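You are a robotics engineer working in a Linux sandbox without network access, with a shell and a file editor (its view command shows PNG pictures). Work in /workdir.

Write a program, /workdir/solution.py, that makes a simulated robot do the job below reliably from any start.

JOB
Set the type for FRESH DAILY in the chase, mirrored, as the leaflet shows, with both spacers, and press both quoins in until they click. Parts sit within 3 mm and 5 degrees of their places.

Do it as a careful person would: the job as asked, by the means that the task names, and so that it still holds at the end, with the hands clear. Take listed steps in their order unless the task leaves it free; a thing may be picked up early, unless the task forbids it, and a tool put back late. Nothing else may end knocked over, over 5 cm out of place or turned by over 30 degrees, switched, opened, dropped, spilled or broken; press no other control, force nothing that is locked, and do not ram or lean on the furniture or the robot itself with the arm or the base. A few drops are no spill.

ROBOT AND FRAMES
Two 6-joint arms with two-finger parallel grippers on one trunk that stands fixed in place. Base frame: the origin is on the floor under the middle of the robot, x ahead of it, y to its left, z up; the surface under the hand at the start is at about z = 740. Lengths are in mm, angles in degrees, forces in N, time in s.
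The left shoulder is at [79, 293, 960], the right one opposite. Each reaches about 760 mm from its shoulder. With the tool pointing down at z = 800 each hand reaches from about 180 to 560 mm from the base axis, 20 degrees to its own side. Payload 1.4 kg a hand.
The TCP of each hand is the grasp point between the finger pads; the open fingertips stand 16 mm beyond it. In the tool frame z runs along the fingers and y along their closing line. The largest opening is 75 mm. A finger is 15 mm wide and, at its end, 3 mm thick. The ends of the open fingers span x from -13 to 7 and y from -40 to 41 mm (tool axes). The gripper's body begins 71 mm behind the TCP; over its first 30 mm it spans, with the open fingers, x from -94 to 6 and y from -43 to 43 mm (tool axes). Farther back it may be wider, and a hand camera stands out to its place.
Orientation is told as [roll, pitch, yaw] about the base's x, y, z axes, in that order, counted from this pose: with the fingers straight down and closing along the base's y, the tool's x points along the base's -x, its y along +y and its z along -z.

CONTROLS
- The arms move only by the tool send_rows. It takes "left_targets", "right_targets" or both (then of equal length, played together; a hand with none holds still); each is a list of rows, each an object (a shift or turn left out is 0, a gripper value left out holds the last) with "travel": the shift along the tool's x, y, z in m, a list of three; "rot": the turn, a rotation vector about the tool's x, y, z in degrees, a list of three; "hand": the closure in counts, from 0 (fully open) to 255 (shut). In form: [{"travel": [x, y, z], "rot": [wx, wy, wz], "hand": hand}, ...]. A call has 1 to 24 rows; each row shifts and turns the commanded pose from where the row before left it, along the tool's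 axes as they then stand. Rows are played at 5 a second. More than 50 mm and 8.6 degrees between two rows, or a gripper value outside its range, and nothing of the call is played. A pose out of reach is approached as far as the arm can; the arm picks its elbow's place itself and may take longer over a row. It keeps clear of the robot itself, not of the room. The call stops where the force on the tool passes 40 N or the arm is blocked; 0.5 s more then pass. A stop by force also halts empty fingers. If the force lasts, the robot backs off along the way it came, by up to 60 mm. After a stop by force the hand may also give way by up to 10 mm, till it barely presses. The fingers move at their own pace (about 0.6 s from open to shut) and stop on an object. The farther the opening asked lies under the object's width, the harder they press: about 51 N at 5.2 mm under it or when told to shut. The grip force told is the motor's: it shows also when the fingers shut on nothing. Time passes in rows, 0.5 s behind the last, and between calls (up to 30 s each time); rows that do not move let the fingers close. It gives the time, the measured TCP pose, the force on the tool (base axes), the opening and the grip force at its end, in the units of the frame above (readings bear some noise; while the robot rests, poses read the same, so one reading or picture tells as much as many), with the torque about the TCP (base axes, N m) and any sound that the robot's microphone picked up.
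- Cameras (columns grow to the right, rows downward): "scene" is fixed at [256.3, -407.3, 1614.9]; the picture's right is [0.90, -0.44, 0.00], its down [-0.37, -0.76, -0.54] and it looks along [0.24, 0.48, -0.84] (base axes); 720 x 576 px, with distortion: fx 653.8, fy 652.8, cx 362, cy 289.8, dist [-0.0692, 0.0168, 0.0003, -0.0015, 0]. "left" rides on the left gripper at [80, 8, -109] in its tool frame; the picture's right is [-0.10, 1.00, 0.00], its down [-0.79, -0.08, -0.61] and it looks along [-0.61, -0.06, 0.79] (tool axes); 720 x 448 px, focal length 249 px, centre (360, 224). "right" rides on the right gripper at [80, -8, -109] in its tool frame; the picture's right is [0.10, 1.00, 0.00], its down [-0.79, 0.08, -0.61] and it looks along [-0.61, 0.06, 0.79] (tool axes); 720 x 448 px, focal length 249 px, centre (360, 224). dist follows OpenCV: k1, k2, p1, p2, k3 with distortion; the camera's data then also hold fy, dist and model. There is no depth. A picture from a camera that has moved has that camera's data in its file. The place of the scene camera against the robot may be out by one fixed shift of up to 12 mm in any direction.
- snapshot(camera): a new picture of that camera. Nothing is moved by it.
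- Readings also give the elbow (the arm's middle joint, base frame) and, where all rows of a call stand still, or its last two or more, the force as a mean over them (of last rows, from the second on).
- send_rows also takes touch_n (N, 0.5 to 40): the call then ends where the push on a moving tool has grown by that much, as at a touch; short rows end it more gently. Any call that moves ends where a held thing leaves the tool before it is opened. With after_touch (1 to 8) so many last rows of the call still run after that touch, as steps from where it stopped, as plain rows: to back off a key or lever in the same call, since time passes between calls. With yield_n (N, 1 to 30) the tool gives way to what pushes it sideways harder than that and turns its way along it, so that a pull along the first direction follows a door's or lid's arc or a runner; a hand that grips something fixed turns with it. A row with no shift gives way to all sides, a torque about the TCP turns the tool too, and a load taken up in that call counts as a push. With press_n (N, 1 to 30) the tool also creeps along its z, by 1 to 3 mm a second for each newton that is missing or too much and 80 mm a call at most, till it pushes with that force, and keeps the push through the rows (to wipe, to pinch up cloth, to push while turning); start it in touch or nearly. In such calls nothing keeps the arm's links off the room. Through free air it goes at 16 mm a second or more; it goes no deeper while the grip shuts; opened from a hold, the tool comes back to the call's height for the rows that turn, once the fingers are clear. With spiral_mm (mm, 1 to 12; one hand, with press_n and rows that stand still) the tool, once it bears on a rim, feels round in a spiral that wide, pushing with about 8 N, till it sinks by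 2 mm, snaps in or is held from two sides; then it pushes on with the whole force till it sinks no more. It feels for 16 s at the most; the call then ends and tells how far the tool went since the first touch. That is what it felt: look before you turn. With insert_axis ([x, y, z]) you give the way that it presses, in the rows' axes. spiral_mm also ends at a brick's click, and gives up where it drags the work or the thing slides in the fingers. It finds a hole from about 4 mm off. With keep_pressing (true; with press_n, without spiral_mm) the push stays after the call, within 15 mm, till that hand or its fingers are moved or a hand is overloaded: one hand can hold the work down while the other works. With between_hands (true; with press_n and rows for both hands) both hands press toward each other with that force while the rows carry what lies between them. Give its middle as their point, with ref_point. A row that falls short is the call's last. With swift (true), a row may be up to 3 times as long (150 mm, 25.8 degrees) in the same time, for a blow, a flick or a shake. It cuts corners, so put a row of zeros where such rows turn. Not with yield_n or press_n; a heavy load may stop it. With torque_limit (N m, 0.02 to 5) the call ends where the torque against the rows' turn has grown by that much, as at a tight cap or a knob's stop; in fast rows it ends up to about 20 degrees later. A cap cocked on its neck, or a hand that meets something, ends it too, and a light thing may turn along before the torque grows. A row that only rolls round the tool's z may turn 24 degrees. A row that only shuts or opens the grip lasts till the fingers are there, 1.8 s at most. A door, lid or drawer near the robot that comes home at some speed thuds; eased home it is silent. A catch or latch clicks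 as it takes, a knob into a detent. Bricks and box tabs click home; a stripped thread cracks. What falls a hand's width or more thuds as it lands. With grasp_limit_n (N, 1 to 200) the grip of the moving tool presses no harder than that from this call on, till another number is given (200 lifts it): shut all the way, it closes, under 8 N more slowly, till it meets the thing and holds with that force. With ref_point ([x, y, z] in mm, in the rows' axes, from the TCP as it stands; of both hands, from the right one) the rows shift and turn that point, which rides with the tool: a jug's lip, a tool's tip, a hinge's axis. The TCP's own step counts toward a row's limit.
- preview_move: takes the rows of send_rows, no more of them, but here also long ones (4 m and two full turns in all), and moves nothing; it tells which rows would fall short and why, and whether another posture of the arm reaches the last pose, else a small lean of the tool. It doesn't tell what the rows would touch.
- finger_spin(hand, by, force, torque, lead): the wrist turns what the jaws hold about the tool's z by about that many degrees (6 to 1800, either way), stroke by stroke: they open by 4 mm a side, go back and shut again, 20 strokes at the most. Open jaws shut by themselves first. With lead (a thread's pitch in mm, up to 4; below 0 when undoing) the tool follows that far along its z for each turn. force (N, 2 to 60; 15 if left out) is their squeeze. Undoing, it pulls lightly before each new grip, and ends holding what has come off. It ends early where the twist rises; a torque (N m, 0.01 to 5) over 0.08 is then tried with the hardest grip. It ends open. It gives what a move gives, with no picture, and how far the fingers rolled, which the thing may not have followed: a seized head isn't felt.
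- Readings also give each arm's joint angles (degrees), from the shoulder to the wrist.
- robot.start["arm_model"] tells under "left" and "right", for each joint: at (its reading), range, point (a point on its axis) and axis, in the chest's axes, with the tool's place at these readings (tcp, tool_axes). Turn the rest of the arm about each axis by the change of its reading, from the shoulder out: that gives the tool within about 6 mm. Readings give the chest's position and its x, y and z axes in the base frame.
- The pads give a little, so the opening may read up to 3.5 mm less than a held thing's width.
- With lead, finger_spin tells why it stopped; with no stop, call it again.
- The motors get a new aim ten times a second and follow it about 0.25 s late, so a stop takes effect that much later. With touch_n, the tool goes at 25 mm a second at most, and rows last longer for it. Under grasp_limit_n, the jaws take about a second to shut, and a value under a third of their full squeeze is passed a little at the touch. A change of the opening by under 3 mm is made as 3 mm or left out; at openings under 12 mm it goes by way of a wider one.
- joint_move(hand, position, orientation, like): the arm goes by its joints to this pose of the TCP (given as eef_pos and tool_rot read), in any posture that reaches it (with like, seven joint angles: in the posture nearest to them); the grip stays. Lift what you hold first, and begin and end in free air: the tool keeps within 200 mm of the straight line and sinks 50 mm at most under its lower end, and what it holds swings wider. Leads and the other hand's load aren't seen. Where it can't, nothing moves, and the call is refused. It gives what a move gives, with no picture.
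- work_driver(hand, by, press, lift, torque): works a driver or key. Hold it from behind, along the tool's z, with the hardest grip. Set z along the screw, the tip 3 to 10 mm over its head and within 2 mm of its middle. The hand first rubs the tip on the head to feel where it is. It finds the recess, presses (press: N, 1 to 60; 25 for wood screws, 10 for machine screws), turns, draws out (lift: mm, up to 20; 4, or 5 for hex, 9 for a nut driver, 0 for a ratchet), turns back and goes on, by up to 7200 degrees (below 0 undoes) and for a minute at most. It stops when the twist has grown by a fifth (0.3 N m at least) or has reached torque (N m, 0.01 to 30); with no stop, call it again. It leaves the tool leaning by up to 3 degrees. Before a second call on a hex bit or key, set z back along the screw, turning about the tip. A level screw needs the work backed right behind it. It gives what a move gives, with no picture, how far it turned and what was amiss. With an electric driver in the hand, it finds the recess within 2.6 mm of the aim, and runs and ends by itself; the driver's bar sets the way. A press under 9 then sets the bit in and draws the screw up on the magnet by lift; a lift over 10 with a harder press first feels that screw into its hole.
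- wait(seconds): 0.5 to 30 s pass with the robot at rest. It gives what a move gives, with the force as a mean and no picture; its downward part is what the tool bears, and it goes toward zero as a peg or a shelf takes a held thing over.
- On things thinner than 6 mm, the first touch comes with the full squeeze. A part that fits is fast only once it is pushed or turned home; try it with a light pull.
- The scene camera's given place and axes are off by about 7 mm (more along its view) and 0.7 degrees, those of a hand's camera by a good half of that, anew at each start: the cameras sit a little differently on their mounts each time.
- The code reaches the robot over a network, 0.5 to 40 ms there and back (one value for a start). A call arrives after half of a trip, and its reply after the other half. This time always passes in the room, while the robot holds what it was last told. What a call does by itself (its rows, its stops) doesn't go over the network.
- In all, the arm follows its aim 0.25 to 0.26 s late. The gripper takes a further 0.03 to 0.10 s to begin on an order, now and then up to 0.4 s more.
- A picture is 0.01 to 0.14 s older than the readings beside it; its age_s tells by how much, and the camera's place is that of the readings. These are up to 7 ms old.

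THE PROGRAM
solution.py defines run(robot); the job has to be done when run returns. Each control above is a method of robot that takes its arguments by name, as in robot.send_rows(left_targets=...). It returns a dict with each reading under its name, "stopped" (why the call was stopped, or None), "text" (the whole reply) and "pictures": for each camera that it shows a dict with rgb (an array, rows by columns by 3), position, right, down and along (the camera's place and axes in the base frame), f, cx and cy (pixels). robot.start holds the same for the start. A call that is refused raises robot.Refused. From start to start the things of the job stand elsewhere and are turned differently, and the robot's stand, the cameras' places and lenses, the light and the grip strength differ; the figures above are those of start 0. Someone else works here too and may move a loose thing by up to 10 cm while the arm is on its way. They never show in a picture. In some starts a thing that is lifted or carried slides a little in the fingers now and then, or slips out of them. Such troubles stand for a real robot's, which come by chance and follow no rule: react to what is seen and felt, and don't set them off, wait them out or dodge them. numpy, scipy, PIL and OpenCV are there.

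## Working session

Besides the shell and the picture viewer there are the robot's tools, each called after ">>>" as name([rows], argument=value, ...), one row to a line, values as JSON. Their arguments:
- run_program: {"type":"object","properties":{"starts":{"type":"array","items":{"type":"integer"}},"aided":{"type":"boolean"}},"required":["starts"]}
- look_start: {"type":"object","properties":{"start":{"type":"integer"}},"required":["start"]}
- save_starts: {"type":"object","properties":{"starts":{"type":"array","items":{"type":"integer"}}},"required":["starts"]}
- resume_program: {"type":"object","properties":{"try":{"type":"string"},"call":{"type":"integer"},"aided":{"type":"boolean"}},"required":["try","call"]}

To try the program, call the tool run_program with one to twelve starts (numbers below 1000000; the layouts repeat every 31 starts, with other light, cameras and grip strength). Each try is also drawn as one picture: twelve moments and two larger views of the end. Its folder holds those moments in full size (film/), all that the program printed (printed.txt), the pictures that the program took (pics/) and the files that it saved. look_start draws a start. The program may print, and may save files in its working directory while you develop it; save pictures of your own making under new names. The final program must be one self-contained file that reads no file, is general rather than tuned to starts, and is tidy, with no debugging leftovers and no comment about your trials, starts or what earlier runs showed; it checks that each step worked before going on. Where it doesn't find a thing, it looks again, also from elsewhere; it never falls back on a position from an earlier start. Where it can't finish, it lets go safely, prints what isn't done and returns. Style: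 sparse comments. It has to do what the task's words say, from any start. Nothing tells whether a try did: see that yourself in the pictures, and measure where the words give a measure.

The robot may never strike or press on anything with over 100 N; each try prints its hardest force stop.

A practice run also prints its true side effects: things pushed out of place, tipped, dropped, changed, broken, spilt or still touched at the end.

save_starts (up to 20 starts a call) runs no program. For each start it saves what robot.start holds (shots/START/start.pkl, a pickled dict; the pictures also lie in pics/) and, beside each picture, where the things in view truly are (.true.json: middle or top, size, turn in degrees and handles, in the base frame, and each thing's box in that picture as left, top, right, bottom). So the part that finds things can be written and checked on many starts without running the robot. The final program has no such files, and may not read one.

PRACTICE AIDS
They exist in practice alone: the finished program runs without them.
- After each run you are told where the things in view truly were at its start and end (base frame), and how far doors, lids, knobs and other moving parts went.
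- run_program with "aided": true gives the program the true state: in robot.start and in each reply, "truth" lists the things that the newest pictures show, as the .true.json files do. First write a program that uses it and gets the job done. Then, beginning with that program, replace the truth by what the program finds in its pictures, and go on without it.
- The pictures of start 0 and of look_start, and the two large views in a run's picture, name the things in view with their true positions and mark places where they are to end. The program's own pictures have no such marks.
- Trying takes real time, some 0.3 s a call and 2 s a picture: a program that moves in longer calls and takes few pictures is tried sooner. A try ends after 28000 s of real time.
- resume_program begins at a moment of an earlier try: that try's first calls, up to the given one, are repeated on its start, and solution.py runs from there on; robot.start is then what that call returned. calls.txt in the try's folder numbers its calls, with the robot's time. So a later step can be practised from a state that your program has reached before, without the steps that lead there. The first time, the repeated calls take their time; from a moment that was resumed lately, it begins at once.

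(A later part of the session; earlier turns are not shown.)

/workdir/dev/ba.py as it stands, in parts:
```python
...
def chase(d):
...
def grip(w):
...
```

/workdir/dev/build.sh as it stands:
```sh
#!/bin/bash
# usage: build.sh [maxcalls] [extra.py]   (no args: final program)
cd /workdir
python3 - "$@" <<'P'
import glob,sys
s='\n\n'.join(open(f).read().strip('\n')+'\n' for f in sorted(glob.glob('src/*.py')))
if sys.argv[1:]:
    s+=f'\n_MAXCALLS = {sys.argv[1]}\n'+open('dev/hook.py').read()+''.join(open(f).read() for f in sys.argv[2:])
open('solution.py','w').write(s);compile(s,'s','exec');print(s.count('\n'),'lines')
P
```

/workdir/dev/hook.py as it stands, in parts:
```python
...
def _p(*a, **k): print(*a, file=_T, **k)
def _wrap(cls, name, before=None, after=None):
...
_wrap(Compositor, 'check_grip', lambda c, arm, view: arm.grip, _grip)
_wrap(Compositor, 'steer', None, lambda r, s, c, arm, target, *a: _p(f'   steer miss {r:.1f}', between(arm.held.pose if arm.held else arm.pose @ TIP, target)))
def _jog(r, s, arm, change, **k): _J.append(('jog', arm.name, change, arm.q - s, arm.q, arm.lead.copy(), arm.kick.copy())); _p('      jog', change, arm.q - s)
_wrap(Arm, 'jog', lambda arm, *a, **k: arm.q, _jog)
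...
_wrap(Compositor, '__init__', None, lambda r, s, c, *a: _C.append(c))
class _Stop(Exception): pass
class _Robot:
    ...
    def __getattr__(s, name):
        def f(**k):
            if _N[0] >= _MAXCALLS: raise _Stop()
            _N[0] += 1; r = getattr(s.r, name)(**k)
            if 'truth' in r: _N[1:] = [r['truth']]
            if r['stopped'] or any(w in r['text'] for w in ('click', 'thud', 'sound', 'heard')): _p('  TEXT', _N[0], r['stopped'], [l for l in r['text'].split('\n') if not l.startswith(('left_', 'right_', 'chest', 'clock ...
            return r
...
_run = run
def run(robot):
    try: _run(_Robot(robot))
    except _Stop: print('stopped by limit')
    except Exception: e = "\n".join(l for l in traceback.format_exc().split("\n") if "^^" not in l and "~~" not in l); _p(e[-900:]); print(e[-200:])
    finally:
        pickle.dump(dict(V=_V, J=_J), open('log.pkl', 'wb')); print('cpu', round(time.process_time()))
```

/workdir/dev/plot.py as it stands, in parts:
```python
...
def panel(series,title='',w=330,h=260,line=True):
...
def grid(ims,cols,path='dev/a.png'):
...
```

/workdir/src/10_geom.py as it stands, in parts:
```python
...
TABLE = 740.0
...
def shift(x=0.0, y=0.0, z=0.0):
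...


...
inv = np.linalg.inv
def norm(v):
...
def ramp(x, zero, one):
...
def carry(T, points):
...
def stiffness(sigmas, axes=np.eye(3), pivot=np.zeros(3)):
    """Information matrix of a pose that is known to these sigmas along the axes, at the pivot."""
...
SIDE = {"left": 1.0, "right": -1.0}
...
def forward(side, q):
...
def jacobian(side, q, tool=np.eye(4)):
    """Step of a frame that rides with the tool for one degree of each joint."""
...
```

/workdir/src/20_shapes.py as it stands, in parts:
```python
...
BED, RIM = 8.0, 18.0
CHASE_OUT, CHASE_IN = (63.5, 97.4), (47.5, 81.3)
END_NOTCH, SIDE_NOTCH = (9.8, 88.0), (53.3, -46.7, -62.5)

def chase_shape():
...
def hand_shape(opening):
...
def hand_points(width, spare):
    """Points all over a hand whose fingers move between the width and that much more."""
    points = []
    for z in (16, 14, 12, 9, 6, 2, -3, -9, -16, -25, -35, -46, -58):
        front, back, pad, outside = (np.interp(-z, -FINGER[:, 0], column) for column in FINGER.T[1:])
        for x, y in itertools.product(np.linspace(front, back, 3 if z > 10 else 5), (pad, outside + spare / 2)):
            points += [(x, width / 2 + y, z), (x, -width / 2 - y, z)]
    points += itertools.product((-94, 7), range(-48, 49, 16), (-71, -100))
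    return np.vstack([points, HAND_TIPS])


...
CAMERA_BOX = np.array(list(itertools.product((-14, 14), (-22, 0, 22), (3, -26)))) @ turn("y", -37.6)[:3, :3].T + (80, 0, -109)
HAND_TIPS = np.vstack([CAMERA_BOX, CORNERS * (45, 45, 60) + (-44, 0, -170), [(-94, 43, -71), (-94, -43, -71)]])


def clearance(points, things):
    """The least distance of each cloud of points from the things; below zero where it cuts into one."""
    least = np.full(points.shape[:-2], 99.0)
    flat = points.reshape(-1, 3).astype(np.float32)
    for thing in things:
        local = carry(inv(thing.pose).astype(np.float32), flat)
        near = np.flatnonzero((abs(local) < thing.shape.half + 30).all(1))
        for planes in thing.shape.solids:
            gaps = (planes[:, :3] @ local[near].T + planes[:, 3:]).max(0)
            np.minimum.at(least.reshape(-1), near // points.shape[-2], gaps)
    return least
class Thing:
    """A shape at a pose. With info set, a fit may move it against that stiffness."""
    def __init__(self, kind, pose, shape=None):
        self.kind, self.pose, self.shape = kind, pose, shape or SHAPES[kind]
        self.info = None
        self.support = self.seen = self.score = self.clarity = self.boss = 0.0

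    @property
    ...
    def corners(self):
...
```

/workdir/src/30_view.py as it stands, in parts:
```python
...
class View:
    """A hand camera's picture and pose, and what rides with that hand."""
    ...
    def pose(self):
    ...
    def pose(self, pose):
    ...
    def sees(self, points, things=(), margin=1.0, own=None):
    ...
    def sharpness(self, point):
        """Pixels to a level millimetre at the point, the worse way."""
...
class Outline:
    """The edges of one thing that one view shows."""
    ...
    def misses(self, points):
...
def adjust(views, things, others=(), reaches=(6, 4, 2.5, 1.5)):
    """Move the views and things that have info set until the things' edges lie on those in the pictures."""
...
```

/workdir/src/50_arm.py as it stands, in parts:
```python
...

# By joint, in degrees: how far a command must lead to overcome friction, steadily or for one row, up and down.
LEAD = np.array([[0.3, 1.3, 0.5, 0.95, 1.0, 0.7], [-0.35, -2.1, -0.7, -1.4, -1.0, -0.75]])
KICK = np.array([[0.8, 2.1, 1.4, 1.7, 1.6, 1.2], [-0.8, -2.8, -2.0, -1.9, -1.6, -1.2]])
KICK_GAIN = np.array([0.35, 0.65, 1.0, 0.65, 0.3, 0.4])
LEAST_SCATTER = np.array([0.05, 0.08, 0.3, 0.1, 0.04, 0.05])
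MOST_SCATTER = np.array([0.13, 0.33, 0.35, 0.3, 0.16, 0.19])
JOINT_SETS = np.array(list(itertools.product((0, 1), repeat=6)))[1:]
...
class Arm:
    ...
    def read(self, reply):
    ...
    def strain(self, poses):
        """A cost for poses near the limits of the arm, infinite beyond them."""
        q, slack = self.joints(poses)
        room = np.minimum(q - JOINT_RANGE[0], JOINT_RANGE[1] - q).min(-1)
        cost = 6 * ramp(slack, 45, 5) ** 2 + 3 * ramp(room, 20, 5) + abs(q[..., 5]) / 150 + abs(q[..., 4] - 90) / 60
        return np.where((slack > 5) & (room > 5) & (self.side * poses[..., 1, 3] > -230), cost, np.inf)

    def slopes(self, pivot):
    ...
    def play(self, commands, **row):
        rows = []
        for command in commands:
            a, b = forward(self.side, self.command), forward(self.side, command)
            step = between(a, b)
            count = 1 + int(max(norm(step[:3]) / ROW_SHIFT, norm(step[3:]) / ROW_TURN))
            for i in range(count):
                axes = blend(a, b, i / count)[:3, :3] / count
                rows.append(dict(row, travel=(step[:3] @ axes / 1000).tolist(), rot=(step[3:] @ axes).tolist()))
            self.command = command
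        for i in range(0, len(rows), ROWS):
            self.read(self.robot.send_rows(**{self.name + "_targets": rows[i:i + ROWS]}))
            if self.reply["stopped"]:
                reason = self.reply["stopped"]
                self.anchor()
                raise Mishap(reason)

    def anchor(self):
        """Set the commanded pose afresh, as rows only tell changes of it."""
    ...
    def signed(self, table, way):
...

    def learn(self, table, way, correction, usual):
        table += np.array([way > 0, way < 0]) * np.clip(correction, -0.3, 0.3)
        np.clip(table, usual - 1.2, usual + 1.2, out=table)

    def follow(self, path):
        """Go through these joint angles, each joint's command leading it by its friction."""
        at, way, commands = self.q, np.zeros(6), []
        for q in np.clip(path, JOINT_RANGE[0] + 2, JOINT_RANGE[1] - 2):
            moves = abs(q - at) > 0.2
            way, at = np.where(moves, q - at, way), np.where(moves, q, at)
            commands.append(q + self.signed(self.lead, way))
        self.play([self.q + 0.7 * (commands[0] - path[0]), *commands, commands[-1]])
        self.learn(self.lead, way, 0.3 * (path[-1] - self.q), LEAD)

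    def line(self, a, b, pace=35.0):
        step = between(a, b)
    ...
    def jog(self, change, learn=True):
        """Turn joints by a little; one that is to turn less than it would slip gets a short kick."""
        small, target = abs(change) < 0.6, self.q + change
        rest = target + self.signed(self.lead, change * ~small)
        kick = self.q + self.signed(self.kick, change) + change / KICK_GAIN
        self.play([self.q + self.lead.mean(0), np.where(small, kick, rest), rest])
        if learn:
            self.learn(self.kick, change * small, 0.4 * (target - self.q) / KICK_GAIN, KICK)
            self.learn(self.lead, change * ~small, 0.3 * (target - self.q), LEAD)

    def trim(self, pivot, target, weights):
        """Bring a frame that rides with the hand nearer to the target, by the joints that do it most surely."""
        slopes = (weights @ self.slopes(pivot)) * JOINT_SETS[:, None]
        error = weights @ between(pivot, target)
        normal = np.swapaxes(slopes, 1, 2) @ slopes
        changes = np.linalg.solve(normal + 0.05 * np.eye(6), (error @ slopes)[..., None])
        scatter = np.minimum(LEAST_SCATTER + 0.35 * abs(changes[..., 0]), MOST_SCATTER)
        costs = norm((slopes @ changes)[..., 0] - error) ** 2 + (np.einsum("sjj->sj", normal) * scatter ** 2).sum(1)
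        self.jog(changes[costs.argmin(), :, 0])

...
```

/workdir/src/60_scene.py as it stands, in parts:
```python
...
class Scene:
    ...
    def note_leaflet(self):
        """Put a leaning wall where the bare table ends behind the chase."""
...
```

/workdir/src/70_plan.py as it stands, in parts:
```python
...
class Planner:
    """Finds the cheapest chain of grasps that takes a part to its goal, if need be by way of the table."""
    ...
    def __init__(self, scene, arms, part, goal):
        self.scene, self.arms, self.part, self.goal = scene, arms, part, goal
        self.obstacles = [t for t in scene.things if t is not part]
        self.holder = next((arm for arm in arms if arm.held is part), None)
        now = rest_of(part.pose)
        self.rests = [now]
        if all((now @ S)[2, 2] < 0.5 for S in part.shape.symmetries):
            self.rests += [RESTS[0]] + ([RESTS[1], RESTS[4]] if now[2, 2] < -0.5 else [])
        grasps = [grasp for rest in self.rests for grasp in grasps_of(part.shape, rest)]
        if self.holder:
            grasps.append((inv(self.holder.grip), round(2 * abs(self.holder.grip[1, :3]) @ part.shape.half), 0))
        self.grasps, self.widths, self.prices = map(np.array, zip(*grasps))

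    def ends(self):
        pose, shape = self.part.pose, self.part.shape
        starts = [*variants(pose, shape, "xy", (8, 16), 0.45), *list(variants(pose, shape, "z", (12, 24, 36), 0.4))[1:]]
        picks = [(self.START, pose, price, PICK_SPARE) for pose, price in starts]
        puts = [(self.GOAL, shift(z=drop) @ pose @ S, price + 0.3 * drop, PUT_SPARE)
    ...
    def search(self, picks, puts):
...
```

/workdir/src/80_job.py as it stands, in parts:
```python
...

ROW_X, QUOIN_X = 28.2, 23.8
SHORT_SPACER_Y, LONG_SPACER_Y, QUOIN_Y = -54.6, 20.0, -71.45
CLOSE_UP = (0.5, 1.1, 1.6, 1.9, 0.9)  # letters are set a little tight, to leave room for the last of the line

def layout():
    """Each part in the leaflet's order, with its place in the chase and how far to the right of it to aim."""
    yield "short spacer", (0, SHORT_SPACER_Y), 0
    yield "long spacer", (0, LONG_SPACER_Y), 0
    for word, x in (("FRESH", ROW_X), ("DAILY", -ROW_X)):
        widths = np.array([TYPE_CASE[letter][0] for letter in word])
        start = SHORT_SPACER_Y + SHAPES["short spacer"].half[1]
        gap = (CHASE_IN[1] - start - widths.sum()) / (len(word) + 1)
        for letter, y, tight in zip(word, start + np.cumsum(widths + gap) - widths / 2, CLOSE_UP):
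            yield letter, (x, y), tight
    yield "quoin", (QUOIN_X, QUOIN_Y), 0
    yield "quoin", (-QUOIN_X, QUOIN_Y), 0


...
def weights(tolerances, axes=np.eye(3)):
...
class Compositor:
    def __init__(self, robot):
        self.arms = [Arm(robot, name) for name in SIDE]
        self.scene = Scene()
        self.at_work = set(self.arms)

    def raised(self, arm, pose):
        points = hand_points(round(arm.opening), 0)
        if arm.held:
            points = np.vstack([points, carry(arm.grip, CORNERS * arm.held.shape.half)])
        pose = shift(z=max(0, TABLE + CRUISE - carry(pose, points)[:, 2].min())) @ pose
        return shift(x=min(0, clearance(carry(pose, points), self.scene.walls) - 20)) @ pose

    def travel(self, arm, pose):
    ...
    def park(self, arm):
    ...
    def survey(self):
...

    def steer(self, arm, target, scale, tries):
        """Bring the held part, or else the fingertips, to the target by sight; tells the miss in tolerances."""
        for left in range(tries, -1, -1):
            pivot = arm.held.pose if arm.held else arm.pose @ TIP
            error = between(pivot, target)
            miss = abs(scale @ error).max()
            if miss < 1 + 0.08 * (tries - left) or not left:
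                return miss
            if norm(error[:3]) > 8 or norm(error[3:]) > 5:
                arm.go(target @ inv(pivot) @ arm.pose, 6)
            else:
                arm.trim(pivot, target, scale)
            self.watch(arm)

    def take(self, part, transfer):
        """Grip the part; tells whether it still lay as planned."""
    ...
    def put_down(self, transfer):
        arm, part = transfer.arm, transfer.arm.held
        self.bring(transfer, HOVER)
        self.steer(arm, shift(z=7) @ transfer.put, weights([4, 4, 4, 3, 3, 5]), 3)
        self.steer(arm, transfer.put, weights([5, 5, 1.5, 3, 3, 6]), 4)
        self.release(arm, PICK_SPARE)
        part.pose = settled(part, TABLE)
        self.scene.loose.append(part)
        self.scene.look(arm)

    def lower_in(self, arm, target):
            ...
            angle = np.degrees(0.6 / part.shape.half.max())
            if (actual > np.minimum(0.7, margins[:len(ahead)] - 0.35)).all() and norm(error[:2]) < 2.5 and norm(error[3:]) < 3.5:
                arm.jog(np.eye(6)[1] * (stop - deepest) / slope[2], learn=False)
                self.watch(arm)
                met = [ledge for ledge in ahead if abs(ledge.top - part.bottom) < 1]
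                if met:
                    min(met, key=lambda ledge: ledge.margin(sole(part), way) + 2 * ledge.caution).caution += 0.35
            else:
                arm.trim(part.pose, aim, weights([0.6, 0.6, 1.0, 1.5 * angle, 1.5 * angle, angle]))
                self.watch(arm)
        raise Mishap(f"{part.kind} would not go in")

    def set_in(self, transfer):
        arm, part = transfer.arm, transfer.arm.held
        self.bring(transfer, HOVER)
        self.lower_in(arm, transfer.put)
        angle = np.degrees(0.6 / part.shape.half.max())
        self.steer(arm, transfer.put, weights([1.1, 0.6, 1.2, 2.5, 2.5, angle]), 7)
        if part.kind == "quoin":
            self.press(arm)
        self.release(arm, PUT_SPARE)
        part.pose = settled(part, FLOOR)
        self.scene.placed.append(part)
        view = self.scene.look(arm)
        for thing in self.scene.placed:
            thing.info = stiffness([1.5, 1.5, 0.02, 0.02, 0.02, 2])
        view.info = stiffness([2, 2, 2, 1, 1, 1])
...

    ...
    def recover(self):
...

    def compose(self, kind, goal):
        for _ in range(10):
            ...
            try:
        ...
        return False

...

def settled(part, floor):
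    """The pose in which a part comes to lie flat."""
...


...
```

```bash
cd /workdir; sed -i 's/^BED, RIM = 7.0, 17.0/BED, RIM = 8.0, 18.0/' src/20_shapes.py; ls runs/012_start28/pics | sed -n 7,12p; cat >> dev/lib.py <<'E'
def load_views(run,keep=lambda l:True):
    """(log entry, View, things) for each logged picture"""
    V=pickle.load(open(f'{run}/log.pkl','rb'))['V'];snaps=[int(l.split()[0]) for l in open(f'{run}/calls.txt') if 'snapshot' in l]
    files=[f for f in sorted(glob.glob(f'{run}/pics/*.png'),key=lambda f:int(os.path.basename(f).split('_')[0])) if not os.path.basename(f).startswith('000')]
    byn=dict(zip(snaps,files))
    for l in V:
        if not keep(l) or l['n'] not in byn: continue
        f=byn[l['n']];p=json.load(open(f[:-4]+'.json'));p['rgb']=cv2.imread(f)[...,::-1].copy()
        v=View(p,l['balance']);v.read=v.pose;v.pose=l['pose'];v.riders=[Thing('hand',l['pose']@inv(l['mount']),hand_shape(l['opening']))]
        if l['held']: v.riders.append(Thing(*l['held']))
        yield l,v,[Thing(k,T) for k,T,*_ in l['things']]
E
cat > dev/chaseba.py <<'E'
from lib import *
import lib
data=[d for r in sys.argv[1:] for d in load_views(r,lambda l:l['tag']=='look' and l['nforme'])]
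def setp(p):
    lib.BED,lib.RIM=p[:2];lib.CHASE_OUT=p[2:4];lib.CHASE_IN=p[4:6];lib.END_NOTCH=p[6:8];lib.SIDE_NOTCH=p[8:11];return chase_shape()
p=np.r_[BED,RIM,CHASE_OUT,CHASE_IN,END_NOTCH,SIDE_NOTCH];N=len(p)
for it in range(4):
    S=setp(p);D=[(setp(p+1e-4*e).points-S.points)*1e4 for e in np.eye(N)];H=np.eye(N)*.1;g=np.zeros(N);sup=[]
    for l,v,ts in data:
        ch=ts[0];ch.shape=S
        for t in ts[1:l['nforme']]: t.pose=shift(z=TABLE+8-t.bottom)@t.pose
        use=[ch]+[t for t in ts[1:] if v.sharpness(t.place)>.5 and v.sees(t.corners()).mean()>.6]
        if len(use)<3: continue
        for t in use[1:]: t.info=stiffness([2,2,.01,.01,.01,3])
        v.info=stiffness([5,5,5,2,2,2]);adjust([v],use,ts,(3,2,1.5));sup.append(ch.support)
        M=N+6+3*len(use);Hl=np.eye(M)*1e-2;Hl[:N,:N]=0;gl=np.zeros(M)
        for i,t in enumerate(use):
            o=Outline(v,t,ts)
            if not len(o.points): continue
            o.search(1.5);P=carry(t.pose,o.points);m,*n=o.misses(P+.01*np.eye(4,3,-1)[:,None]);sl=(n-m).T*100;w=o.weight*o.trust/(1+(m/.5)**2)**2
            A=np.zeros((len(m),M));A[:,N:N+6]=-np.c_[sl,np.radians(np.cross(P-v.place,sl))]
            if i: A[:,N+6+3*i:N+9+3*i]=np.c_[sl,np.radians(np.cross(P-t.place,sl))][:,[0,1,5]]
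            else:
                rows=[np.flatnonzero((S.points==q).all(1))[0] for q in o.points]
                A[:,:N]=np.array([(d[rows]@t.pose[:3,:3].T*sl).sum(1) for d in D]).T
            Hl+=A.T@(w[:,None]*A);gl+=A.T@(w*m)
        K=Hl[:N,N:]@inv(Hl[N:,N:]);H+=Hl[:N,:N]-K@Hl[N:,:N];g+=gl[:N]-K@gl[N:]
    p=p-1.5*np.linalg.solve(H,g);print(p,np.mean(sup),len(sup))
print(np.sqrt(np.diag(inv(H))))
E
python3 dev/chaseba.py runs/012_start28
```

```text
004_right.json
004_right.png
006_right.json
006_right.png
009_right.json
009_right.png
[  7.49  17.8   63.33  97.19  47.25  81.04   9.91  87.67  52.88 -46.45 -62.27] 0.8648870791638797 13
[  7.43  17.76  63.25  97.13  47.17  81.04   9.92  87.59  52.66 -46.34 -62.25] 0.8906806141409407 13
[  7.48  17.82  63.2   97.06  47.13  80.98   9.91  87.53  52.55 -46.29 -62.27] 0.89706873476826 13
[  7.55  17.88  63.17  97.02  47.1   80.95   9.89  87.5   52.49 -46.27 -62.24] 0.8999425529170997 13
[0.71 0.67 0.24 0.37 0.18 0.31 0.39 0.44 0.59 1.03 0.83]
```

```bash
cd /workdir; cat dev/tplan.py; python3 - <<'E'
import re
def sub(f,a,b):
    s=open(f).read(); assert s.count(a)==1,(f,a,s.count(a)); open(f,'w').write(s.replace(a,b))
sub('src/20_shapes.py','(63.5, 97.4), (47.5, 81.3)','(63.1, 97.0), (47.1, 81.0)')
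sub('src/20_shapes.py','(9.8, 88.0), (53.3, -46.7, -62.5)','(9.9, 87.5), (52.5, -46.3, -62.3)')
sub('src/20_shapes.py','''    points += itertools.product((-94, 7), range(-48, 49, 16), (-71, -100))
    return np.vstack([points, HAND_TIPS])
''','''    return np.vstack([points, HAND_BODY, HAND_TIPS])
''')
sub('src/20_shapes.py','''(-94, -43, -71)]])
''','''(-94, -43, -71)]])
HAND_BODY = np.array(list(itertools.product((-94, 7), range(-48, 49, 16), (-71, -100))))
PLATE_EDGE = np.array([146.0, 861.0])  # x and z of the front edge of the plate that carries the arms


def plate_gap(poses):
    """How much nearer to its own plate the robot would let the hand come."""
    gaps = []
    for points, margin in ((CAMERA_BOX, 1), (HAND_BODY[abs(HAND_BODY[:, 1]) % 48 == 0], 30)):
        beyond = carry(poses, points)[..., ::2] - PLATE_EDGE
        gaps.append((norm(np.maximum(beyond, 0)) + np.minimum(beyond.max(-1), 0)).min(-1) - margin)
    return np.minimum(*gaps)
''')
sub('src/50_arm.py','''        cost = 6 * ramp(slack, 45, 5) ** 2 + 3 * ramp(room, 20, 5) + abs(q[..., 5]) / 150 + abs(q[..., 4] - 90) / 60
        return np.where((slack > 5) & (room > 5) & (self.side * poses[..., 1, 3] > -230), cost, np.inf)
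''','''        possible = (slack > 5) & (room > 5) & (self.side * poses[:, 1, 3] > -230)
        gap, near = np.full(len(poses), 99.0), possible & (poses[:, 0, 3] < 360)
        gap[near] = plate_gap(forward(self.side, q[near]))
        cost = 6 * ramp(slack, 45, 5) ** 2 + 3 * ramp(room, 20, 5) + 6 * ramp(gap, 30, 8) ** 2
        return np.where(possible & (gap > 8), cost + abs(q[:, 5]) / 150 + abs(q[:, 4] - 90) / 60, np.inf)
''')
sub('src/80_job.py','28.2, 23.8','28.05, 23.6')
sub('src/80_job.py','-54.6, 20.0, -71.45','-54.3, 20.0, -71.2')
E
cat > dev/sub.py <<'E'
import glob
def sub(n,a,b):
    f,=glob.glob(f'/workdir/src/{n}*.py') if isinstance(n,int) else [n]
    s=open(f).read(); assert s.count(a)==1,(f,a,s.count(a)); open(f,'w').write(s.replace(a,b))
def between(n,a,b,new):
    """replace from the start of a up to (not including) b"""
    f,=glob.glob(f'/workdir/src/{n}*.py') if isinstance(n,int) else [n]
    s=open(f).read(); assert s.count(a)==1,(f,a,s.count(a)); i=s.index(a); j=s.index(b,i+1) if b else len(s); open(f,'w').write(s[:i]+new+s[j:])
E
time python3 dev/tplan.py 25 22 28 18 21 30
```

```text
from lib import *
import types
for s in map(int,sys.argv[1:]) if sys.argv[1:] else range(31):
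    robot=types.SimpleNamespace(start=pickle.load(open(f'shots/{s}/start.pkl','rb')))
    arms=[Arm(robot,h) for h in SIDE];sc=Scene();sc.loose=true_layout(s)
    P=[t.place+[200,170,-14] for t in sc.loose if t.kind=='P']+[t.place+[125,-235,-14] for t in sc.loose if t.kind=='T']
    c=P[0];sc.chase=Thing('chase',shift(*c))
    sc.bare=(CELLS[...,0]>c[0]-280)&(CELLS[...,1]>c[1]-290)&(CELLS[...,1]<c[1]+430)&(CELLS[...,0]<c[0]+np.where(abs(CELLS[...,1]-c[1])<210,150,280));sc.note_leaflet()
    out=[];t0=time.time();n=0
    for kind,(x,y),tight in layout():
        part=next(t for t in sc.loose if t.kind==kind);goal=sc.chase.pose@shift(x,y-tight,BED+part.shape.half[2])
        r=Planner(sc,arms,part,goal).route();n+=len(r)
        tw=round(norm(between(part.pose,r[0].pick)[5:])) if r else 0
        out.append(kind[0]+' '+('~%d'%tw if tw>3 else '')+(','.join(map(describe,r))+('v' if r[-1].put[2,3]>goal[2,3]+3 else '') if r else 'NONE'))
        sc.loose.remove(part);part.pose=goal;sc.placed.append(part)
    print(s,c[:2],n,'%.0fs'%(time.time()-t0),' '.join(out),flush=True)
25 [445.  72.] 16 3s s l14:10 l l18:0 F r22:27/8 R l36:10 E l36:10 S l36:10 H l36:0 D l36:-10 A l36:27 I l36:-10v L l36:10 Y l36:0 q r38:-30>48/12,r38:20 q l38:41>-37/12,l38:10
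22 [445. -78.] 15 3s s r14:-10 l r18:0 F r36:0 R r36:0 E r36:0 S r36:10 H r36:27 D r36:34 A l36:20 I r36:0 L r22:34v Y l36:10 q l38:-30>48/12,r38:0 q l38:-40/16>34
28 [445. -78.] 18 4s s l14:34 l r18:0 F r22:0 R l26:34v E r24:10v S r24:10v H l36:20/16 D l27:41,r27:0 A l36:20 I r36:0 L r22:34v Y l36:10 q r24:10,r38:-30>48/12,r38:10 q l38:41/8>-37/12,r38:0
18 [445. -28.] 16 3s s r14:0 l l18:10 F r36:-8/8>0 R l26:27v E r36:20 S l36:20 H r28:27v D l27:10 A l36:10 I l36:20/8 L r36:10 Y l36:-10 q r38:34/8>-44/12,r38:0 q r38:-22/8>48/12,r38:0
21 [445. -28.] 16 3s s r14:10 l l18:10 F r36:20 R l36:27 E r36:10 S r36:20 H r36:34 D r36:-10 A l36:20 I r36:0 L r36:-8/8>0 Y l36:0 q r38:41>-37/12,r38:0 q l38:-30>48/12,r38:0
30 [ 445. -128.] 18 3s s r14:27 l r18:0 F r36:0 R r36:10 E r36:0 S r36:0 H l36:27 D l27:34 A r36:-10 I r36:0 L r36:0 Y l30:20v q r24:20,r38:41>-37/12,r38:0 q r24:10,r38:-30>48/12,r38:10
real	0m20.478s
user	0m19.513s
sys	0m0.935s
```

```bash
cd /workdir; cat > dev/back.py <<'E'
from lib import *
S=[[[],[]] for _ in range(6)]
for run in sys.argv[1:]:
    V=pickle.load(open(f'{run}/log.pkl','rb'))['V'];last={};way={}
    for l in V:
        a=last.get(l['arm']);last[l['arm']]=l
        if a is None: way[l['arm']]=np.zeros(6);continue
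        dq=l['q']-a['q'];w=way[l['arm']]
        if abs(dq).max()<2.5 and l['tag']==a['tag']=='track':
            J=jacobian(SIDE[l['arm']],l['q']);true=np.linalg.solve(J,between(a['hand'],l['hand']))
            for j in range(6): S[j][int(w[j]*dq[j]<-1e-6)].append((dq[j]+np.random.uniform(-.03,.03),np.clip(true[j]-dq[j],-1,1)))
        way[l['arm']]=np.where(abs(dq)>.05,np.sign(dq),w)
grid([panel([np.array(x).T for x in S[j] if x],f'J{j+1} extra vs read (red=reversal)',400,260,False) for j in range(6)],3)
E
python3 dev/back.py runs/012_start28
```

```text
(no output)
```

View /workdir/dev/a.png

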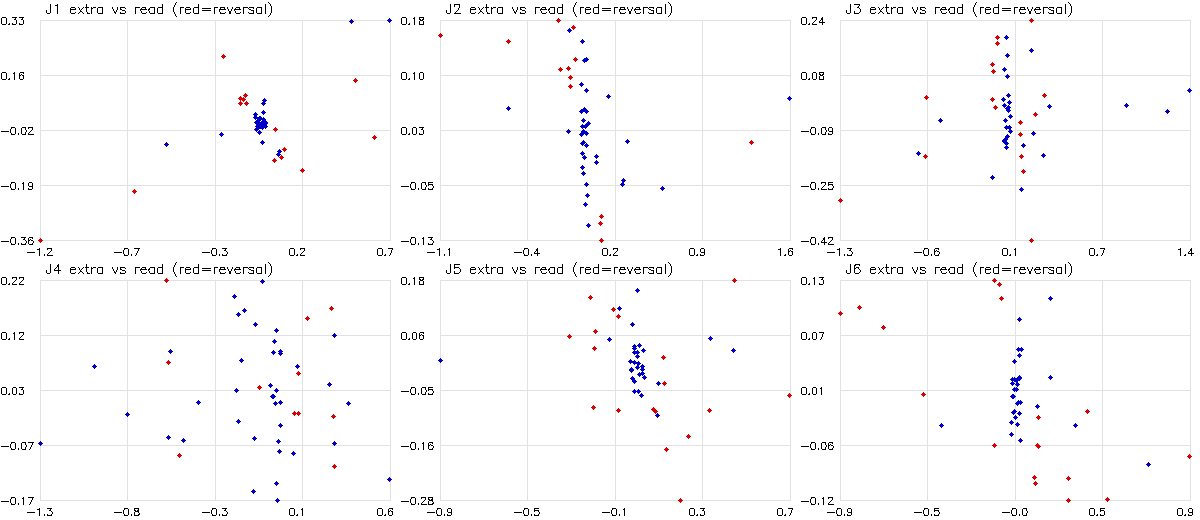

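```bash
cd /workdir; python3 - <<'E'
import sys;sys.path.insert(0,'dev')
from sub import *
sub(50,'LEAST_SCATTER = np.array([0.05,','LEAST_SCATTER = np.array([0.15,')
sub(50,'MOST_SCATTER = np.array([0.13,','MOST_SCATTER = np.array([0.22,')
sub(50,'''            if self.reply["stopped"]:
                reason = self.reply["stopped"]
                self.anchor()
''','''            reason = self.reply["stopped"] or "out of reach" in self.reply["text"] and "a pose was out of reach"
            if reason:
                self.anchor()
''')
sub(50,'def trim(self, pivot, target, weights):','def trim(self, pivot, target, weights, learn):')
sub(50,'self.jog(changes[costs.argmin(), :, 0])','self.jog(changes[costs.argmin(), :, 0], learn)')
sub(50,'''KICK = np.array([[0.8, 2.1, 1.4, 1.7, 1.6, 1.2], [-0.8, -2.8, -2.0, -1.9, -1.6, -1.2]])''','''KICK = np.array([[0.45, 0.8, 0.9, 0.7, 0.6, 0.5], [-0.45, -0.7, -1.2, -0.5, -0.6, -0.45]])''')
sub(50,'kick = self.q + self.signed(self.kick, change) + change','kick = self.q + self.signed(self.lead + self.kick, change) + change')
sub(50,'steadily or for one row, up and down','steadily and by more for one row, up and down')
sub(50,'''    def learn(self, table, way, correction, usual):
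        table += np.array([way > 0, way < 0]) * np.clip(correction, -0.3, 0.3)
        np.clip(table, usual - 1.2, usual + 1.2, out=table)
''','''    def learn(self, table, way, correction):
        usual, most = (LEAD, 1.2) if table is self.lead else (KICK, 0.5)
        table += np.array([way > 0, way < 0]) * np.clip(correction, -0.25, 0.25)
        np.clip(table, usual - most, usual + most, out=table)
''')
sub(50,'self.q), LEAD)\n\n    def line','self.q))\n\n    def line')
sub(50,'/ KICK_GAIN, KICK)','/ KICK_GAIN)')
sub(50,'(target - self.q), LEAD)','(target - self.q))')
sub(20,'''        self.info = None
        self.support''','''        self.info = None
        self.failures = []
        self.support''')
sub(70,'''map(np.array, zip(*grasps))
''','''map(np.array, zip(*grasps))
        self.prices = np.tile(self.prices, (len(arms), 1))
        for failed in part.failures:
            alike = np.einsum("gij,ij->g", self.grasps[:, :3, :3], failed.grasp[:3, :3])
            self.prices[arms.index(failed.arm)] += 3 * ramp(alike, 2.7, 3)
''')
sub(80,'''        return shift(x=min(0, clearance(carry(pose, points), self.scene.walls) - 20)) @ pose
''','''        return shift(x=min(0, clearance(carry(pose, points), self.scene.walls) - 20) + max(0, 20 - plate_gap(pose))) @ pose
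''')
sub(80,'''    def steer(self, arm, target, scale, tries):''','''    def steer(self, arm, target, scale, tries, free=True):''')
sub(80,'arm.trim(pivot, target, scale)','arm.trim(pivot, target, scale, free)')
sub(80,'1.5 * angle, 1.5 * angle, angle]))','1.5 * angle, 1.5 * angle, angle]), part.bottom > level + 1)')
sub(80,'self.steer(arm, transfer.put, weights([1.1, 0.6, 1.2, 2.5, 2.5, angle]), 7)','self.steer(arm, shift(z=2) @ transfer.put, weights([1.3, 0.6, 1.8, 3, 3, angle]), 7, free=False)')
sub(80,'weights([5, 5, 1.5, 3, 3, 6]), 4)','weights([5, 5, 1.5, 3, 3, 6]), 4, free=False)')
between(80,'def layout():','FLOOR = ','''class Slot:
    """A place in the chase, how far to the right of it to aim, and the part that is set there."""

    def __init__(self, kind, x, y, tight=0.0):
        self.kind, self.part, self.done = kind, None, False
        self.pose = shift(x, y, BED + SHAPES[kind].half[2])
        self.aim = shift(y=-tight) @ self.pose


def layout():
    """The slots in the leaflet's order."""
    slots = [Slot("short spacer", 0, SHORT_SPACER_Y), Slot("long spacer", 0, LONG_SPACER_Y)]
    for word, x in (("FRESH", ROW_X), ("DAILY", -ROW_X)):
        widths = np.array([TYPE_CASE[letter][0] for letter in word])
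        start = SHORT_SPACER_Y + SHAPES["short spacer"].half[1]
        gap = (CHASE_IN[1] - start - widths.sum()) / (len(word) + 1)
        slots += map(Slot, word, [x] * len(word), start + np.cumsum(widths + gap) - widths / 2, CLOSE_UP)
    return slots + [Slot("quoin", x, QUOIN_Y) for x in (QUOIN_X, -QUOIN_X)]


''')
sub(80,'''        self.at_work = set(self.arms)
''','''        self.slots = layout()
        self.at_work = set(self.arms)
''')
between(80,'    def compose(','def settled','''    def compose(self, slot):
        for _ in range(10):
            held = [arm.held for arm in self.arms if arm.held]
            parts = held or [t for t in self.scene.loose if t.kind == slot.kind]
            route = []
            try:
                if not parts:
                    self.survey()
                    continue
                part = max(parts, key=lambda t: t.score)
                route = Planner(self.scene, self.arms, part, self.scene.chase.pose @ slot.aim).route()
                if not route:
                    return False
                if held or self.take(part, route[0]):
                    if route[0].final:
                        self.set_in(route[0])
                        slot.part, slot.done = part, True
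                        return True
                    self.put_down(route[0])
            except Mishap as mishap:
                print(f"Trying again: {mishap}")
                if route:
                    part.failures.append(route[0])
                self.recover()
        return False

    def work(self):
        if not self.scene.chase:
            self.survey()
            self.scene.note_leaflet()
        for slot in self.slots:
            if not slot.done and not self.compose(slot):
                print(f"Not done: {slot.kind}")
                break
        for arm in list(self.at_work):
            self.park(arm)


''')
sub('dev/tplan.py',"for kind,(x,y),tight in layout():\n        part=next(t for t in sc.loose if t.kind==kind);goal=sc.chase.pose@shift(x,y-tight,BED+part.shape.half[2])","for slot in layout():\n        kind=slot.kind;part=next(t for t in sc.loose if t.kind==kind);goal=sc.chase.pose@slot.aim")
sub('dev/hook.py',"class _Stop(",'''class _P(pickle.Pickler):
    def persistent_id(s, o):
        if isinstance(o, _Robot): return 'robot'
        if isinstance(o, Shape):
            for k, v in SHAPES.items():
                if v is o: return 'S' + k
        if isinstance(o, type) and globals().get(o.__name__) is o: return 'C' + o.__name__
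class _U(pickle.Unpickler):
    def persistent_load(s, i): return s.robot if i == 'robot' else SHAPES[i[1:]] if i[0] == 'S' else globals()[i[1:]]
def _save(c, slot, *a): _p(f'STATE {_N[0]} {slot.kind}'); _P(open(f'state{_N[0]}.pkl', 'wb')).dump(c)
_wrap(Compositor, 'compose', _save)
_RESUME = None
class _Stop(''')
sub('dev/hook.py',"    try: _run(_Robot(robot))\n","""    try:
        if _RESUME:
            u = _U(open('/workdir/runs/%s/state%d.pkl' % _RESUME, 'rb')); u.robot = _Robot(robot); c = u.load(); _N[0] = _RESUME[1]; _C.append(c); c.work()
        else: _run(_Robot(robot))
""")
sub('dev/hook.py',"'sound', 'heard')","'sound', 'heard', 'out of reach')")
sub('dev/build.sh',"open(f).read() for f in sys.argv[2:])","open(f).read() if f.endswith('.py') else '\\n_RESUME=(%r,%s)\\n'%tuple(f.split(':')) for f in sys.argv[2:])")
E
bash dev/build.sh 1100
```

```text
1615 lines
```

>>> run_program(starts=[21,0], aided=true)

```text
start 21: the program ran to its end; ended at 45 s after 28 calls; force stops 0; side effects: none; picture: runs/015_start21/film.png
truly, at the start (base frame, mm): letter f block middle [380.0, 95.0, 754.0], turned -93.0 degrees; letter r block middle [497.0, 185.0, 754.0], turned -70.0 degrees; letter e block middle [388.0, -160.0, 754.0], turned 106.0 degrees; letter s block middle [277.0, 77.0, 754.0], turned 82.0 degrees; letter h block middle [545.0, -3.0, 754.0], turned -1.0 degrees; letter d block middle [246.0, -3.0, 754.0], turned 124.0 degrees; letter a block middle [522.0, 101.0, 754.0], turned -80.0 degrees; letter i block middle [465.0, -288.0, 754.0], turned -100.0 degrees; letter l block middle [233.0, 139.0, 754.0], turned 162.0 degrees; letter y block middle [359.0, 318.0, 754.0], turned 44.0 degrees; long spacer middle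 [306.0, -103.0, 746.0], turned -86.0 degrees; short spacer middle [546.0, -216.0, 746.0], turned -5.0 degrees; spring quoin middle [539.0, -108.0, 749.0], turned 47.0 degrees; spring quoin middle [342.0, 149.0, 749.0], turned 172.0 degrees; letter t block middle [320.0, 207.0, 754.0], turned -96.0 degrees; letter p block middle [245.0, -198.0, 754.0], turned -90.0 degrees
truly, at the end (base frame, mm): letter f block middle [380.0, 95.0, 754.0], turned -93.0 degrees; letter r block middle [497.0, 185.0, 754.0], turned -70.0 degrees; letter e block middle [388.0, -160.0, 754.0], turned 106.0 degrees; letter s block middle [277.0, 77.0, 754.0], turned 82.0 degrees; letter h block middle [545.0, -3.0, 754.0], turned -1.0 degrees; letter d block middle [246.0, -3.0, 754.0], turned 124.0 degrees; letter a block middle [522.0, 101.0, 754.0], turned -80.0 degrees; letter i block middle [465.0, -288.0, 754.0], turned -100.0 degrees; letter l block middle [233.0, 139.0, 754.0], turned 162.0 degrees; letter y block middle [359.0, 318.0, 754.0], turned 44.0 degrees; long spacer middle [306.0, -103.0, 746.0], turned -86.0 degrees; short spacer middle [546.0, -216.0, 746.0], turned -5.0 degrees; spring quoin middle [539.0, -108.0, 749.0], turned 47.0 degrees; spring quoin middle [342.0, 149.0, 749.0], turned 172.0 degrees; leaflet middle [693.0, 15.0, 873.0], turned -85.0 degrees; letter t block middle [320.0, 207.0, 754.0], turned -96.0 degrees
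03, in trim
    self.jog(changes[costs.argmin(), :, 0], learn)
  File "solution.py", line 1554, in g
    if after: after(r, s, *a, **k)
TypeError: _jog() takes 4 positional arguments but 5 were given

cpu 4

start 0: the program ran to its end; ended at 44 s after 29 calls; force stops 0; side effects: none; picture: runs/015_start0/film.png
truly, at the start (base frame, mm): letter f block middle [613.0, -208.0, 754.0], turned 80.0 degrees; letter r block middle [339.0, 213.0, 754.0], turned -100.0 degrees; letter e block middle [622.0, -49.0, 754.0], turned 31.0 degrees; letter s block middle [632.0, 64.0, 754.0], turned 12.0 degrees; letter h block middle [553.0, 279.0, 754.0], turned 42.0 degrees; letter d block middle [382.0, 155.0, 754.0], turned -64.0 degrees; letter a block middle [453.0, 155.0, 754.0], turned 8.0 degrees; letter i block middle [350.0, -134.0, 754.0], turned 93.0 degrees; letter l block middle [606.0, 129.0, 754.0], turned -124.0 degrees; letter y block middle [341.0, 334.0, 754.0], turned 171.0 degrees; long spacer middle [450.0, -179.0, 746.0], turned -41.0 degrees; short spacer middle [497.0, 215.0, 746.0], turned -176.0 degrees; spring quoin middle [478.0, 86.0, 749.0], turned -72.0 degrees; spring quoin middle [367.0, -82.0, 749.0], turned 69.0 degrees; letter t block middle [420.0, 207.0, 754.0], turned -96.0 degrees; letter p block middle [345.0, -198.0, 754.0], turned -90.0 degrees
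truly, at the end (base frame, mm): letter f block middle [613.0, -208.0, 754.0], turned 80.0 degrees; letter r block middle [339.0, 213.0, 754.0], turned -100.0 degrees; letter e block middle [622.0, -49.0, 754.0], turned 31.0 degrees; letter s block middle [632.0, 64.0, 754.0], turned 12.0 degrees; letter h block middle [553.0, 279.0, 754.0], turned 42.0 degrees; letter d block middle [382.0, 155.0, 754.0], turned -64.0 degrees; letter a block middle [453.0, 155.0, 754.0], turned 8.0 degrees; letter i block middle [350.0, -134.0, 754.0], turned 93.0 degrees; letter l block middle [606.0, 129.0, 754.0], turned -124.0 degrees; letter y block middle [341.0, 334.0, 754.0], turned 171.0 degrees; long spacer middle [450.0, -179.0, 746.0], turned -41.0 degrees; short spacer middle [497.0, 215.0, 746.0], turned -176.0 degrees; spring quoin middle [478.0, 86.0, 749.0], turned -72.0 degrees; spring quoin middle [367.0, -82.0, 749.0], turned 69.0 degrees; letter t block middle [420.0, 207.0, 754.0], turned -96.0 degrees; letter p block middle [345.0, -198.0, 754.0], turned -90.0 degrees
03, in trim
    self.jog(changes[costs.argmin(), :, 0], learn)
  File "solution.py", line 1554, in g
    if after: after(r, s, *a, **k)
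TypeError: _jog() takes 4 positional arguments but 5 were given

cpu 4
```

```bash
cd /workdir; sed -i "s/def _jog(r, s, arm, change, \*\*k): _J.append(('jog', /def _jog(r, s, arm, change, learn=True): _J.append(('jog' if learn else 'near', /" dev/hook.py; bash dev/build.sh 1100
```

```text
1615 lines
```

>>> run_program(starts=[21,0], aided=true)

```text
start 21: the program ran to its end; ended at 189 s after 255 calls; force stops 0; side effects: type stick is still touched; picture: runs/016_start21/film.png
truly, at the start (base frame, mm): letter f block middle [380.0, 95.0, 754.0], turned -93.0 degrees; letter r block middle [497.0, 185.0, 754.0], turned -70.0 degrees; letter e block middle [388.0, -160.0, 754.0], turned 106.0 degrees; letter s block middle [277.0, 77.0, 754.0], turned 82.0 degrees; letter h block middle [545.0, -3.0, 754.0], turned -1.0 degrees; letter d block middle [246.0, -3.0, 754.0], turned 124.0 degrees; letter a block middle [522.0, 101.0, 754.0], turned -80.0 degrees; letter i block middle [465.0, -288.0, 754.0], turned -100.0 degrees; letter l block middle [233.0, 139.0, 754.0], turned 162.0 degrees; letter y block middle [359.0, 318.0, 754.0], turned 44.0 degrees; long spacer middle [306.0, -103.0, 746.0], turned -86.0 degrees; short spacer middle [546.0, -216.0, 746.0], turned -5.0 degrees; spring quoin middle [539.0, -108.0, 749.0], turned 47.0 degrees; spring quoin middle [342.0, 149.0, 749.0], turned 172.0 degrees; letter t block middle [320.0, 207.0, 754.0], turned -96.0 degrees; letter p block middle [245.0, -198.0, 754.0], turned -90.0 degrees
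truly, at the end (base frame, mm): letter f block middle [380.0, 95.0, 754.0], turned -93.0 degrees; letter r block middle [497.0, 185.0, 754.0], turned -70.0 degrees; letter e block middle [388.0, -160.0, 754.0], turned 106.0 degrees; letter s block middle [277.0, 77.0, 754.0], turned 82.0 degrees; letter h block middle [545.0, -3.0, 754.0], turned -1.0 degrees; letter d block middle [246.0, -3.0, 754.0], turned 124.0 degrees; letter a block middle [522.0, 101.0, 754.0], turned -80.0 degrees; letter i block middle [465.0, -288.0, 754.0], turned -100.0 degrees; letter l block middle [233.0, 139.0, 754.0], turned 162.0 degrees; letter y block middle [359.0, 318.0, 754.0], turned 44.0 degrees; long spacer middle [306.0, -103.0, 746.0], turned -86.0 degrees; short spacer middle [441.0, -81.0, 758.0], turned -90.0 degrees; spring quoin middle [539.0, -108.0, 749.0], turned 47.0 degrees; spring quoin middle [342.0, 149.0, 749.0], turned 172.0 degrees; letter p block middle [245.0, -198.0, 754.0], turned -90.0 degrees; leaflet middle [693.0, 15.0, 873.0], turned -85.0 degrees
Trying again: short spacer would not go in
Trying again: short spacer would not go in
fer.put, weights([1.3, 0.6, 1.8, 3, 3, angle]), 7, free=False)
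  File "solution.py", line 1554, in g
    if after: after(r, s, *a, **k)
TypeError: <lambda>() got an unexpected keyword argument 'free'

cpu 13

start 0: the program ran to its end; ended at 93 s after 97 calls; force stops 0; side effects: type stick is still touched; picture: runs/016_start0/film.png
truly, at the start (base frame, mm): letter f block middle [613.0, -208.0, 754.0], turned 80.0 degrees; letter r block middle [339.0, 213.0, 754.0], turned -100.0 degrees; letter e block middle [622.0, -49.0, 754.0], turned 31.0 degrees; letter s block middle [632.0, 64.0, 754.0], turned 12.0 degrees; letter h block middle [553.0, 279.0, 754.0], turned 42.0 degrees; letter d block middle [382.0, 155.0, 754.0], turned -64.0 degrees; letter a block middle [453.0, 155.0, 754.0], turned 8.0 degrees; letter i block middle [350.0, -134.0, 754.0], turned 93.0 degrees; letter l block middle [606.0, 129.0, 754.0], turned -124.0 degrees; letter y block middle [341.0, 334.0, 754.0], turned 171.0 degrees; long spacer middle [450.0, -179.0, 746.0], turned -41.0 degrees; short spacer middle [497.0, 215.0, 746.0], turned -176.0 degrees; spring quoin middle [478.0, 86.0, 749.0], turned -72.0 degrees; spring quoin middle [367.0, -82.0, 749.0], turned 69.0 degrees; letter t block middle [420.0, 207.0, 754.0], turned -96.0 degrees; letter p block middle [345.0, -198.0, 754.0], turned -90.0 degrees
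truly, at the end (base frame, mm): letter f block middle [613.0, -208.0, 754.0], turned 80.0 degrees; letter r block middle [339.0, 213.0, 754.0], turned -100.0 degrees; letter e block middle [622.0, -49.0, 754.0], turned 31.0 degrees; letter s block middle [632.0, 64.0, 754.0], turned 12.0 degrees; letter h block middle [553.0, 279.0, 754.0], turned 42.0 degrees; letter d block middle [382.0, 155.0, 754.0], turned -64.0 degrees; letter i block middle [350.0, -134.0, 754.0], turned 93.0 degrees; letter l block middle [606.0, 129.0, 754.0], turned -124.0 degrees; long spacer middle [450.0, -179.0, 746.0], turned -41.0 degrees; short spacer middle [542.0, -82.0, 763.0], turned -90.0 degrees; spring quoin middle [478.0, 86.0, 749.0], turned -72.0 degrees; spring quoin middle [367.0, -82.0, 749.0], turned 69.0 degrees; letter p block middle [345.0, -198.0, 754.0], turned -90.0 degrees; leaflet middle [774.0, -67.0, 873.0], turned -93.0 degrees
fer.put, weights([1.3, 0.6, 1.8, 3, 3, angle]), 7, free=False)
  File "solution.py", line 1554, in g
    if after: after(r, s, *a, **k)
TypeError: <lambda>() got an unexpected keyword argument 'free'

cpu 6
```

```bash
cd /workdir; python3 - <<'E'
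import sys;sys.path.insert(0,'dev')
from sub import *
sub('dev/hook.py',"        if after: after(r, s, *a, **k)\n","        try:\n            if after: after(r, s, *a, **k)\n        except Exception as e: _p('HOOK', name, e)\n")
sub('dev/hook.py',"lambda r, s, c, arm, target, *a: _p(f'   steer","lambda r, s, c, arm, target, *a, **k: _p(f'   steer")
E
cat > dev/tr.sh <<'E'
#!/bin/bash
# compact trace: tr.sh run from to (call numbers)
awk -v a=${2:-0} -v b=${3:-99999} '{ if (match($0,/#[0-9]+/)) n=substr($0,RSTART+1,RLENGTH-1)+0; if (n>=a && n<=b) print }' /workdir/runs/$1*/trace.txt | sed -E 's/(#[0-9]+) corr \[[^]]*\]/\1/; s/(grip[0-9.]+) \[[^]]*\]/\1/; s/ F \[[^]]*\]//; s/-0\. /0 /g; s/([0-9])\. /\1 /g' | tr -s ' ' | sed -E 's/\[ /[/g; s/ \]/]/g; s/(^|[^0-9])0\./\1./g'
E
chmod +x dev/tr.sh; dev/tr.sh 016_start0 20 | tail -62
```

```text
 #55 ch.45/337 grip.61 at [-.4 -53.9 11.9 -.4 -.1 0]
 jog [0 0 0 -.2 0 0] [0 -.1 .2 -.1 0 0]
 #57 ch.46/336 grip.66 at [-.2 -54 11.9 -.4 -.1 0]
 jog [0 0 0 0 0 .2] [0 .1 -.2 .1 0 .2]
 #59 ch.46/336 grip.64 at [.2 -54.2 11.7 -.6 -.2 .1]
 jog [0 0 0 0 -.1 -.2] [-.1 0 -.1 0 -.1 -.1]
 #61 ch.47/331 grip.62 at [1.6 -54.6 11.5 -.7 -1.3 0]
 jog [0 0 0 .2 -.3 0] [.1 -.2 .5 .2 -.3 0]
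 #63 ch.71/326 grip.67 at [3.1 -54.3 9.8 -.7 -2.3 -.3]
 jog [0 -.4 0 .9 -.7 .4] [.1 -.2 .5 0 -.2 .6]
 #65 ch.83/326 grip.57 at [3.5 -54.3 8.9 -1 -2.9 .2]
 jog [0 -.5 0 1.1 -.8 -.1] [0 .1 -.2 0 -.1 -.1]
 #67 ch.83/324 grip.60 at [3.9 -54.5 8.7 -.9 -3.2 .2]
 jog [0 0 -1.4 2.4 -.8 0] [0 .3 -.8 .7 -.2 .1]
 #69 ch.83/326 grip.57 at [4 -54.5 9 -.8 -3.1 .3]
 jog [0 -.6 0 1.2 -.8 -.2] [-.1 -.3 .5 -.2 -.1 -.2]
 #71 ch.83/328 grip.60 at [4.1 -54.5 9.6 -.8 -3 .3]
 jog [0 -.5 0 1.2 -.9 -.1] [-.1 -.1 .1 0 0 0]
 #73 ch.84/329 grip.59 at [4.3 -54.6 9.2 -.8 -3 .3]
 jog [0 -.6 0 1.3 -.9 -.1] [0 -.1 .2 0 -.3 -.1]
 #75 ch.83/325 grip.55 at [2.9 -54.5 8.5 -.8 -2.8 .3]
 jog [0 -.5 0 1 -.6 -.2] [0 .1 -.2 .2 0 -.2]
 #77 ch.83/326 grip.61 at [2.8 -54.4 8.3 -.6 -3 .1]
 jog [0 -.5 0 .9 -.6 0] [.1 0 0 0 0 .1]
 #79 ch.83/327 grip.61 at [2.6 -54.3 8.2 -.6 -3.1 .1]
 jog [0 -.5 0 .9 -.6 0] [-.1 -.2 .4 -.1 0 -.1]
 #81 ch.82/325 grip.62 at [2.2 -54.7 8.3 -.7 -3 .1]
 jog [0 -.5 0 .9 -.4 -.1] [.1 -.3 .7 -.6 -.1 0]
 #83 ch.83/323 grip.62 at [1.8 -54.6 7.7 -.9 -3.6 0]
 jog [0 .5 0 0 -.3 0] [0 .2 -.1 0 0 0]
 #85 ch.83/322 grip.59 at [1.8 -54.7 7.7 -.9 -3.7 0]
 jog [0 .5 0 0 -.3 0] [0 .1 -.3 .1 0 0]
 #87 ch.83/322 grip.61 at [1.9 -54.7 7.6 -.9 -3.7 .1]
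 jog [0 .5 0 0 -.3 0] [-.1 -.2 .4 -.2 0 0]
 #89 ch.83/322 grip.61 at [1.8 -54.7 7.6 -.9 -3.7 .1]
 jog [0 .5 0 0 -.3 0] [.1 .1 -.1 0 0 0]
 #91 ch.83/322 grip.56 at [1.9 -54.7 7.6 -.9 -3.8 .1]
 jog [0 .5 0 0 -.3 0] [-.1 0 -.1 0 0 0]
 #93 ch.83/322 grip.60 at [1.9 -54.8 7.6 -1 -3.8 .1]
 jog [0 .5 0 0 -.3 0] [0 .1 -.2 .1 0 0]
 #95 ch.83/321 grip.56 at [2.1 -54.9 7.6 -1 -3.8 .1]
 jog [0 .5 0 0 -.3 0] [0 0 .1 0 0 0]
 #97 ch.83/322 grip.61 at [2.2 -54.9 7.5 -1 -3.8 .1]
Traceback (most recent call last):
 File "solution.py", line 1611, in run
 else: _run(_Robot(robot))
 File "solution.py", line 1536, in run
 Compositor(robot).work()
 File "solution.py", line 1521, in work
 if not slot.done and not self.compose(slot):
 File "solution.py", line 1550, in g
 try: r = f(*a, **k)
 File "solution.py", line 1505, in compose
 self.set_in(route[0])
 File "solution.py", line 1550, in g
 try: r = f(*a, **k)
 File "solution.py", line 1459, in set_in
 self.steer(arm, shift(z=2) @ transfer.put, weights([1.3, .6, 1.8, 3, 3, angle]), 7, free=False)
 File "solution.py", line 1554, in g
 if after: after(r, s, *a, **k)
TypeError: <lambda>() got an unexpected keyword argument 'free'
```

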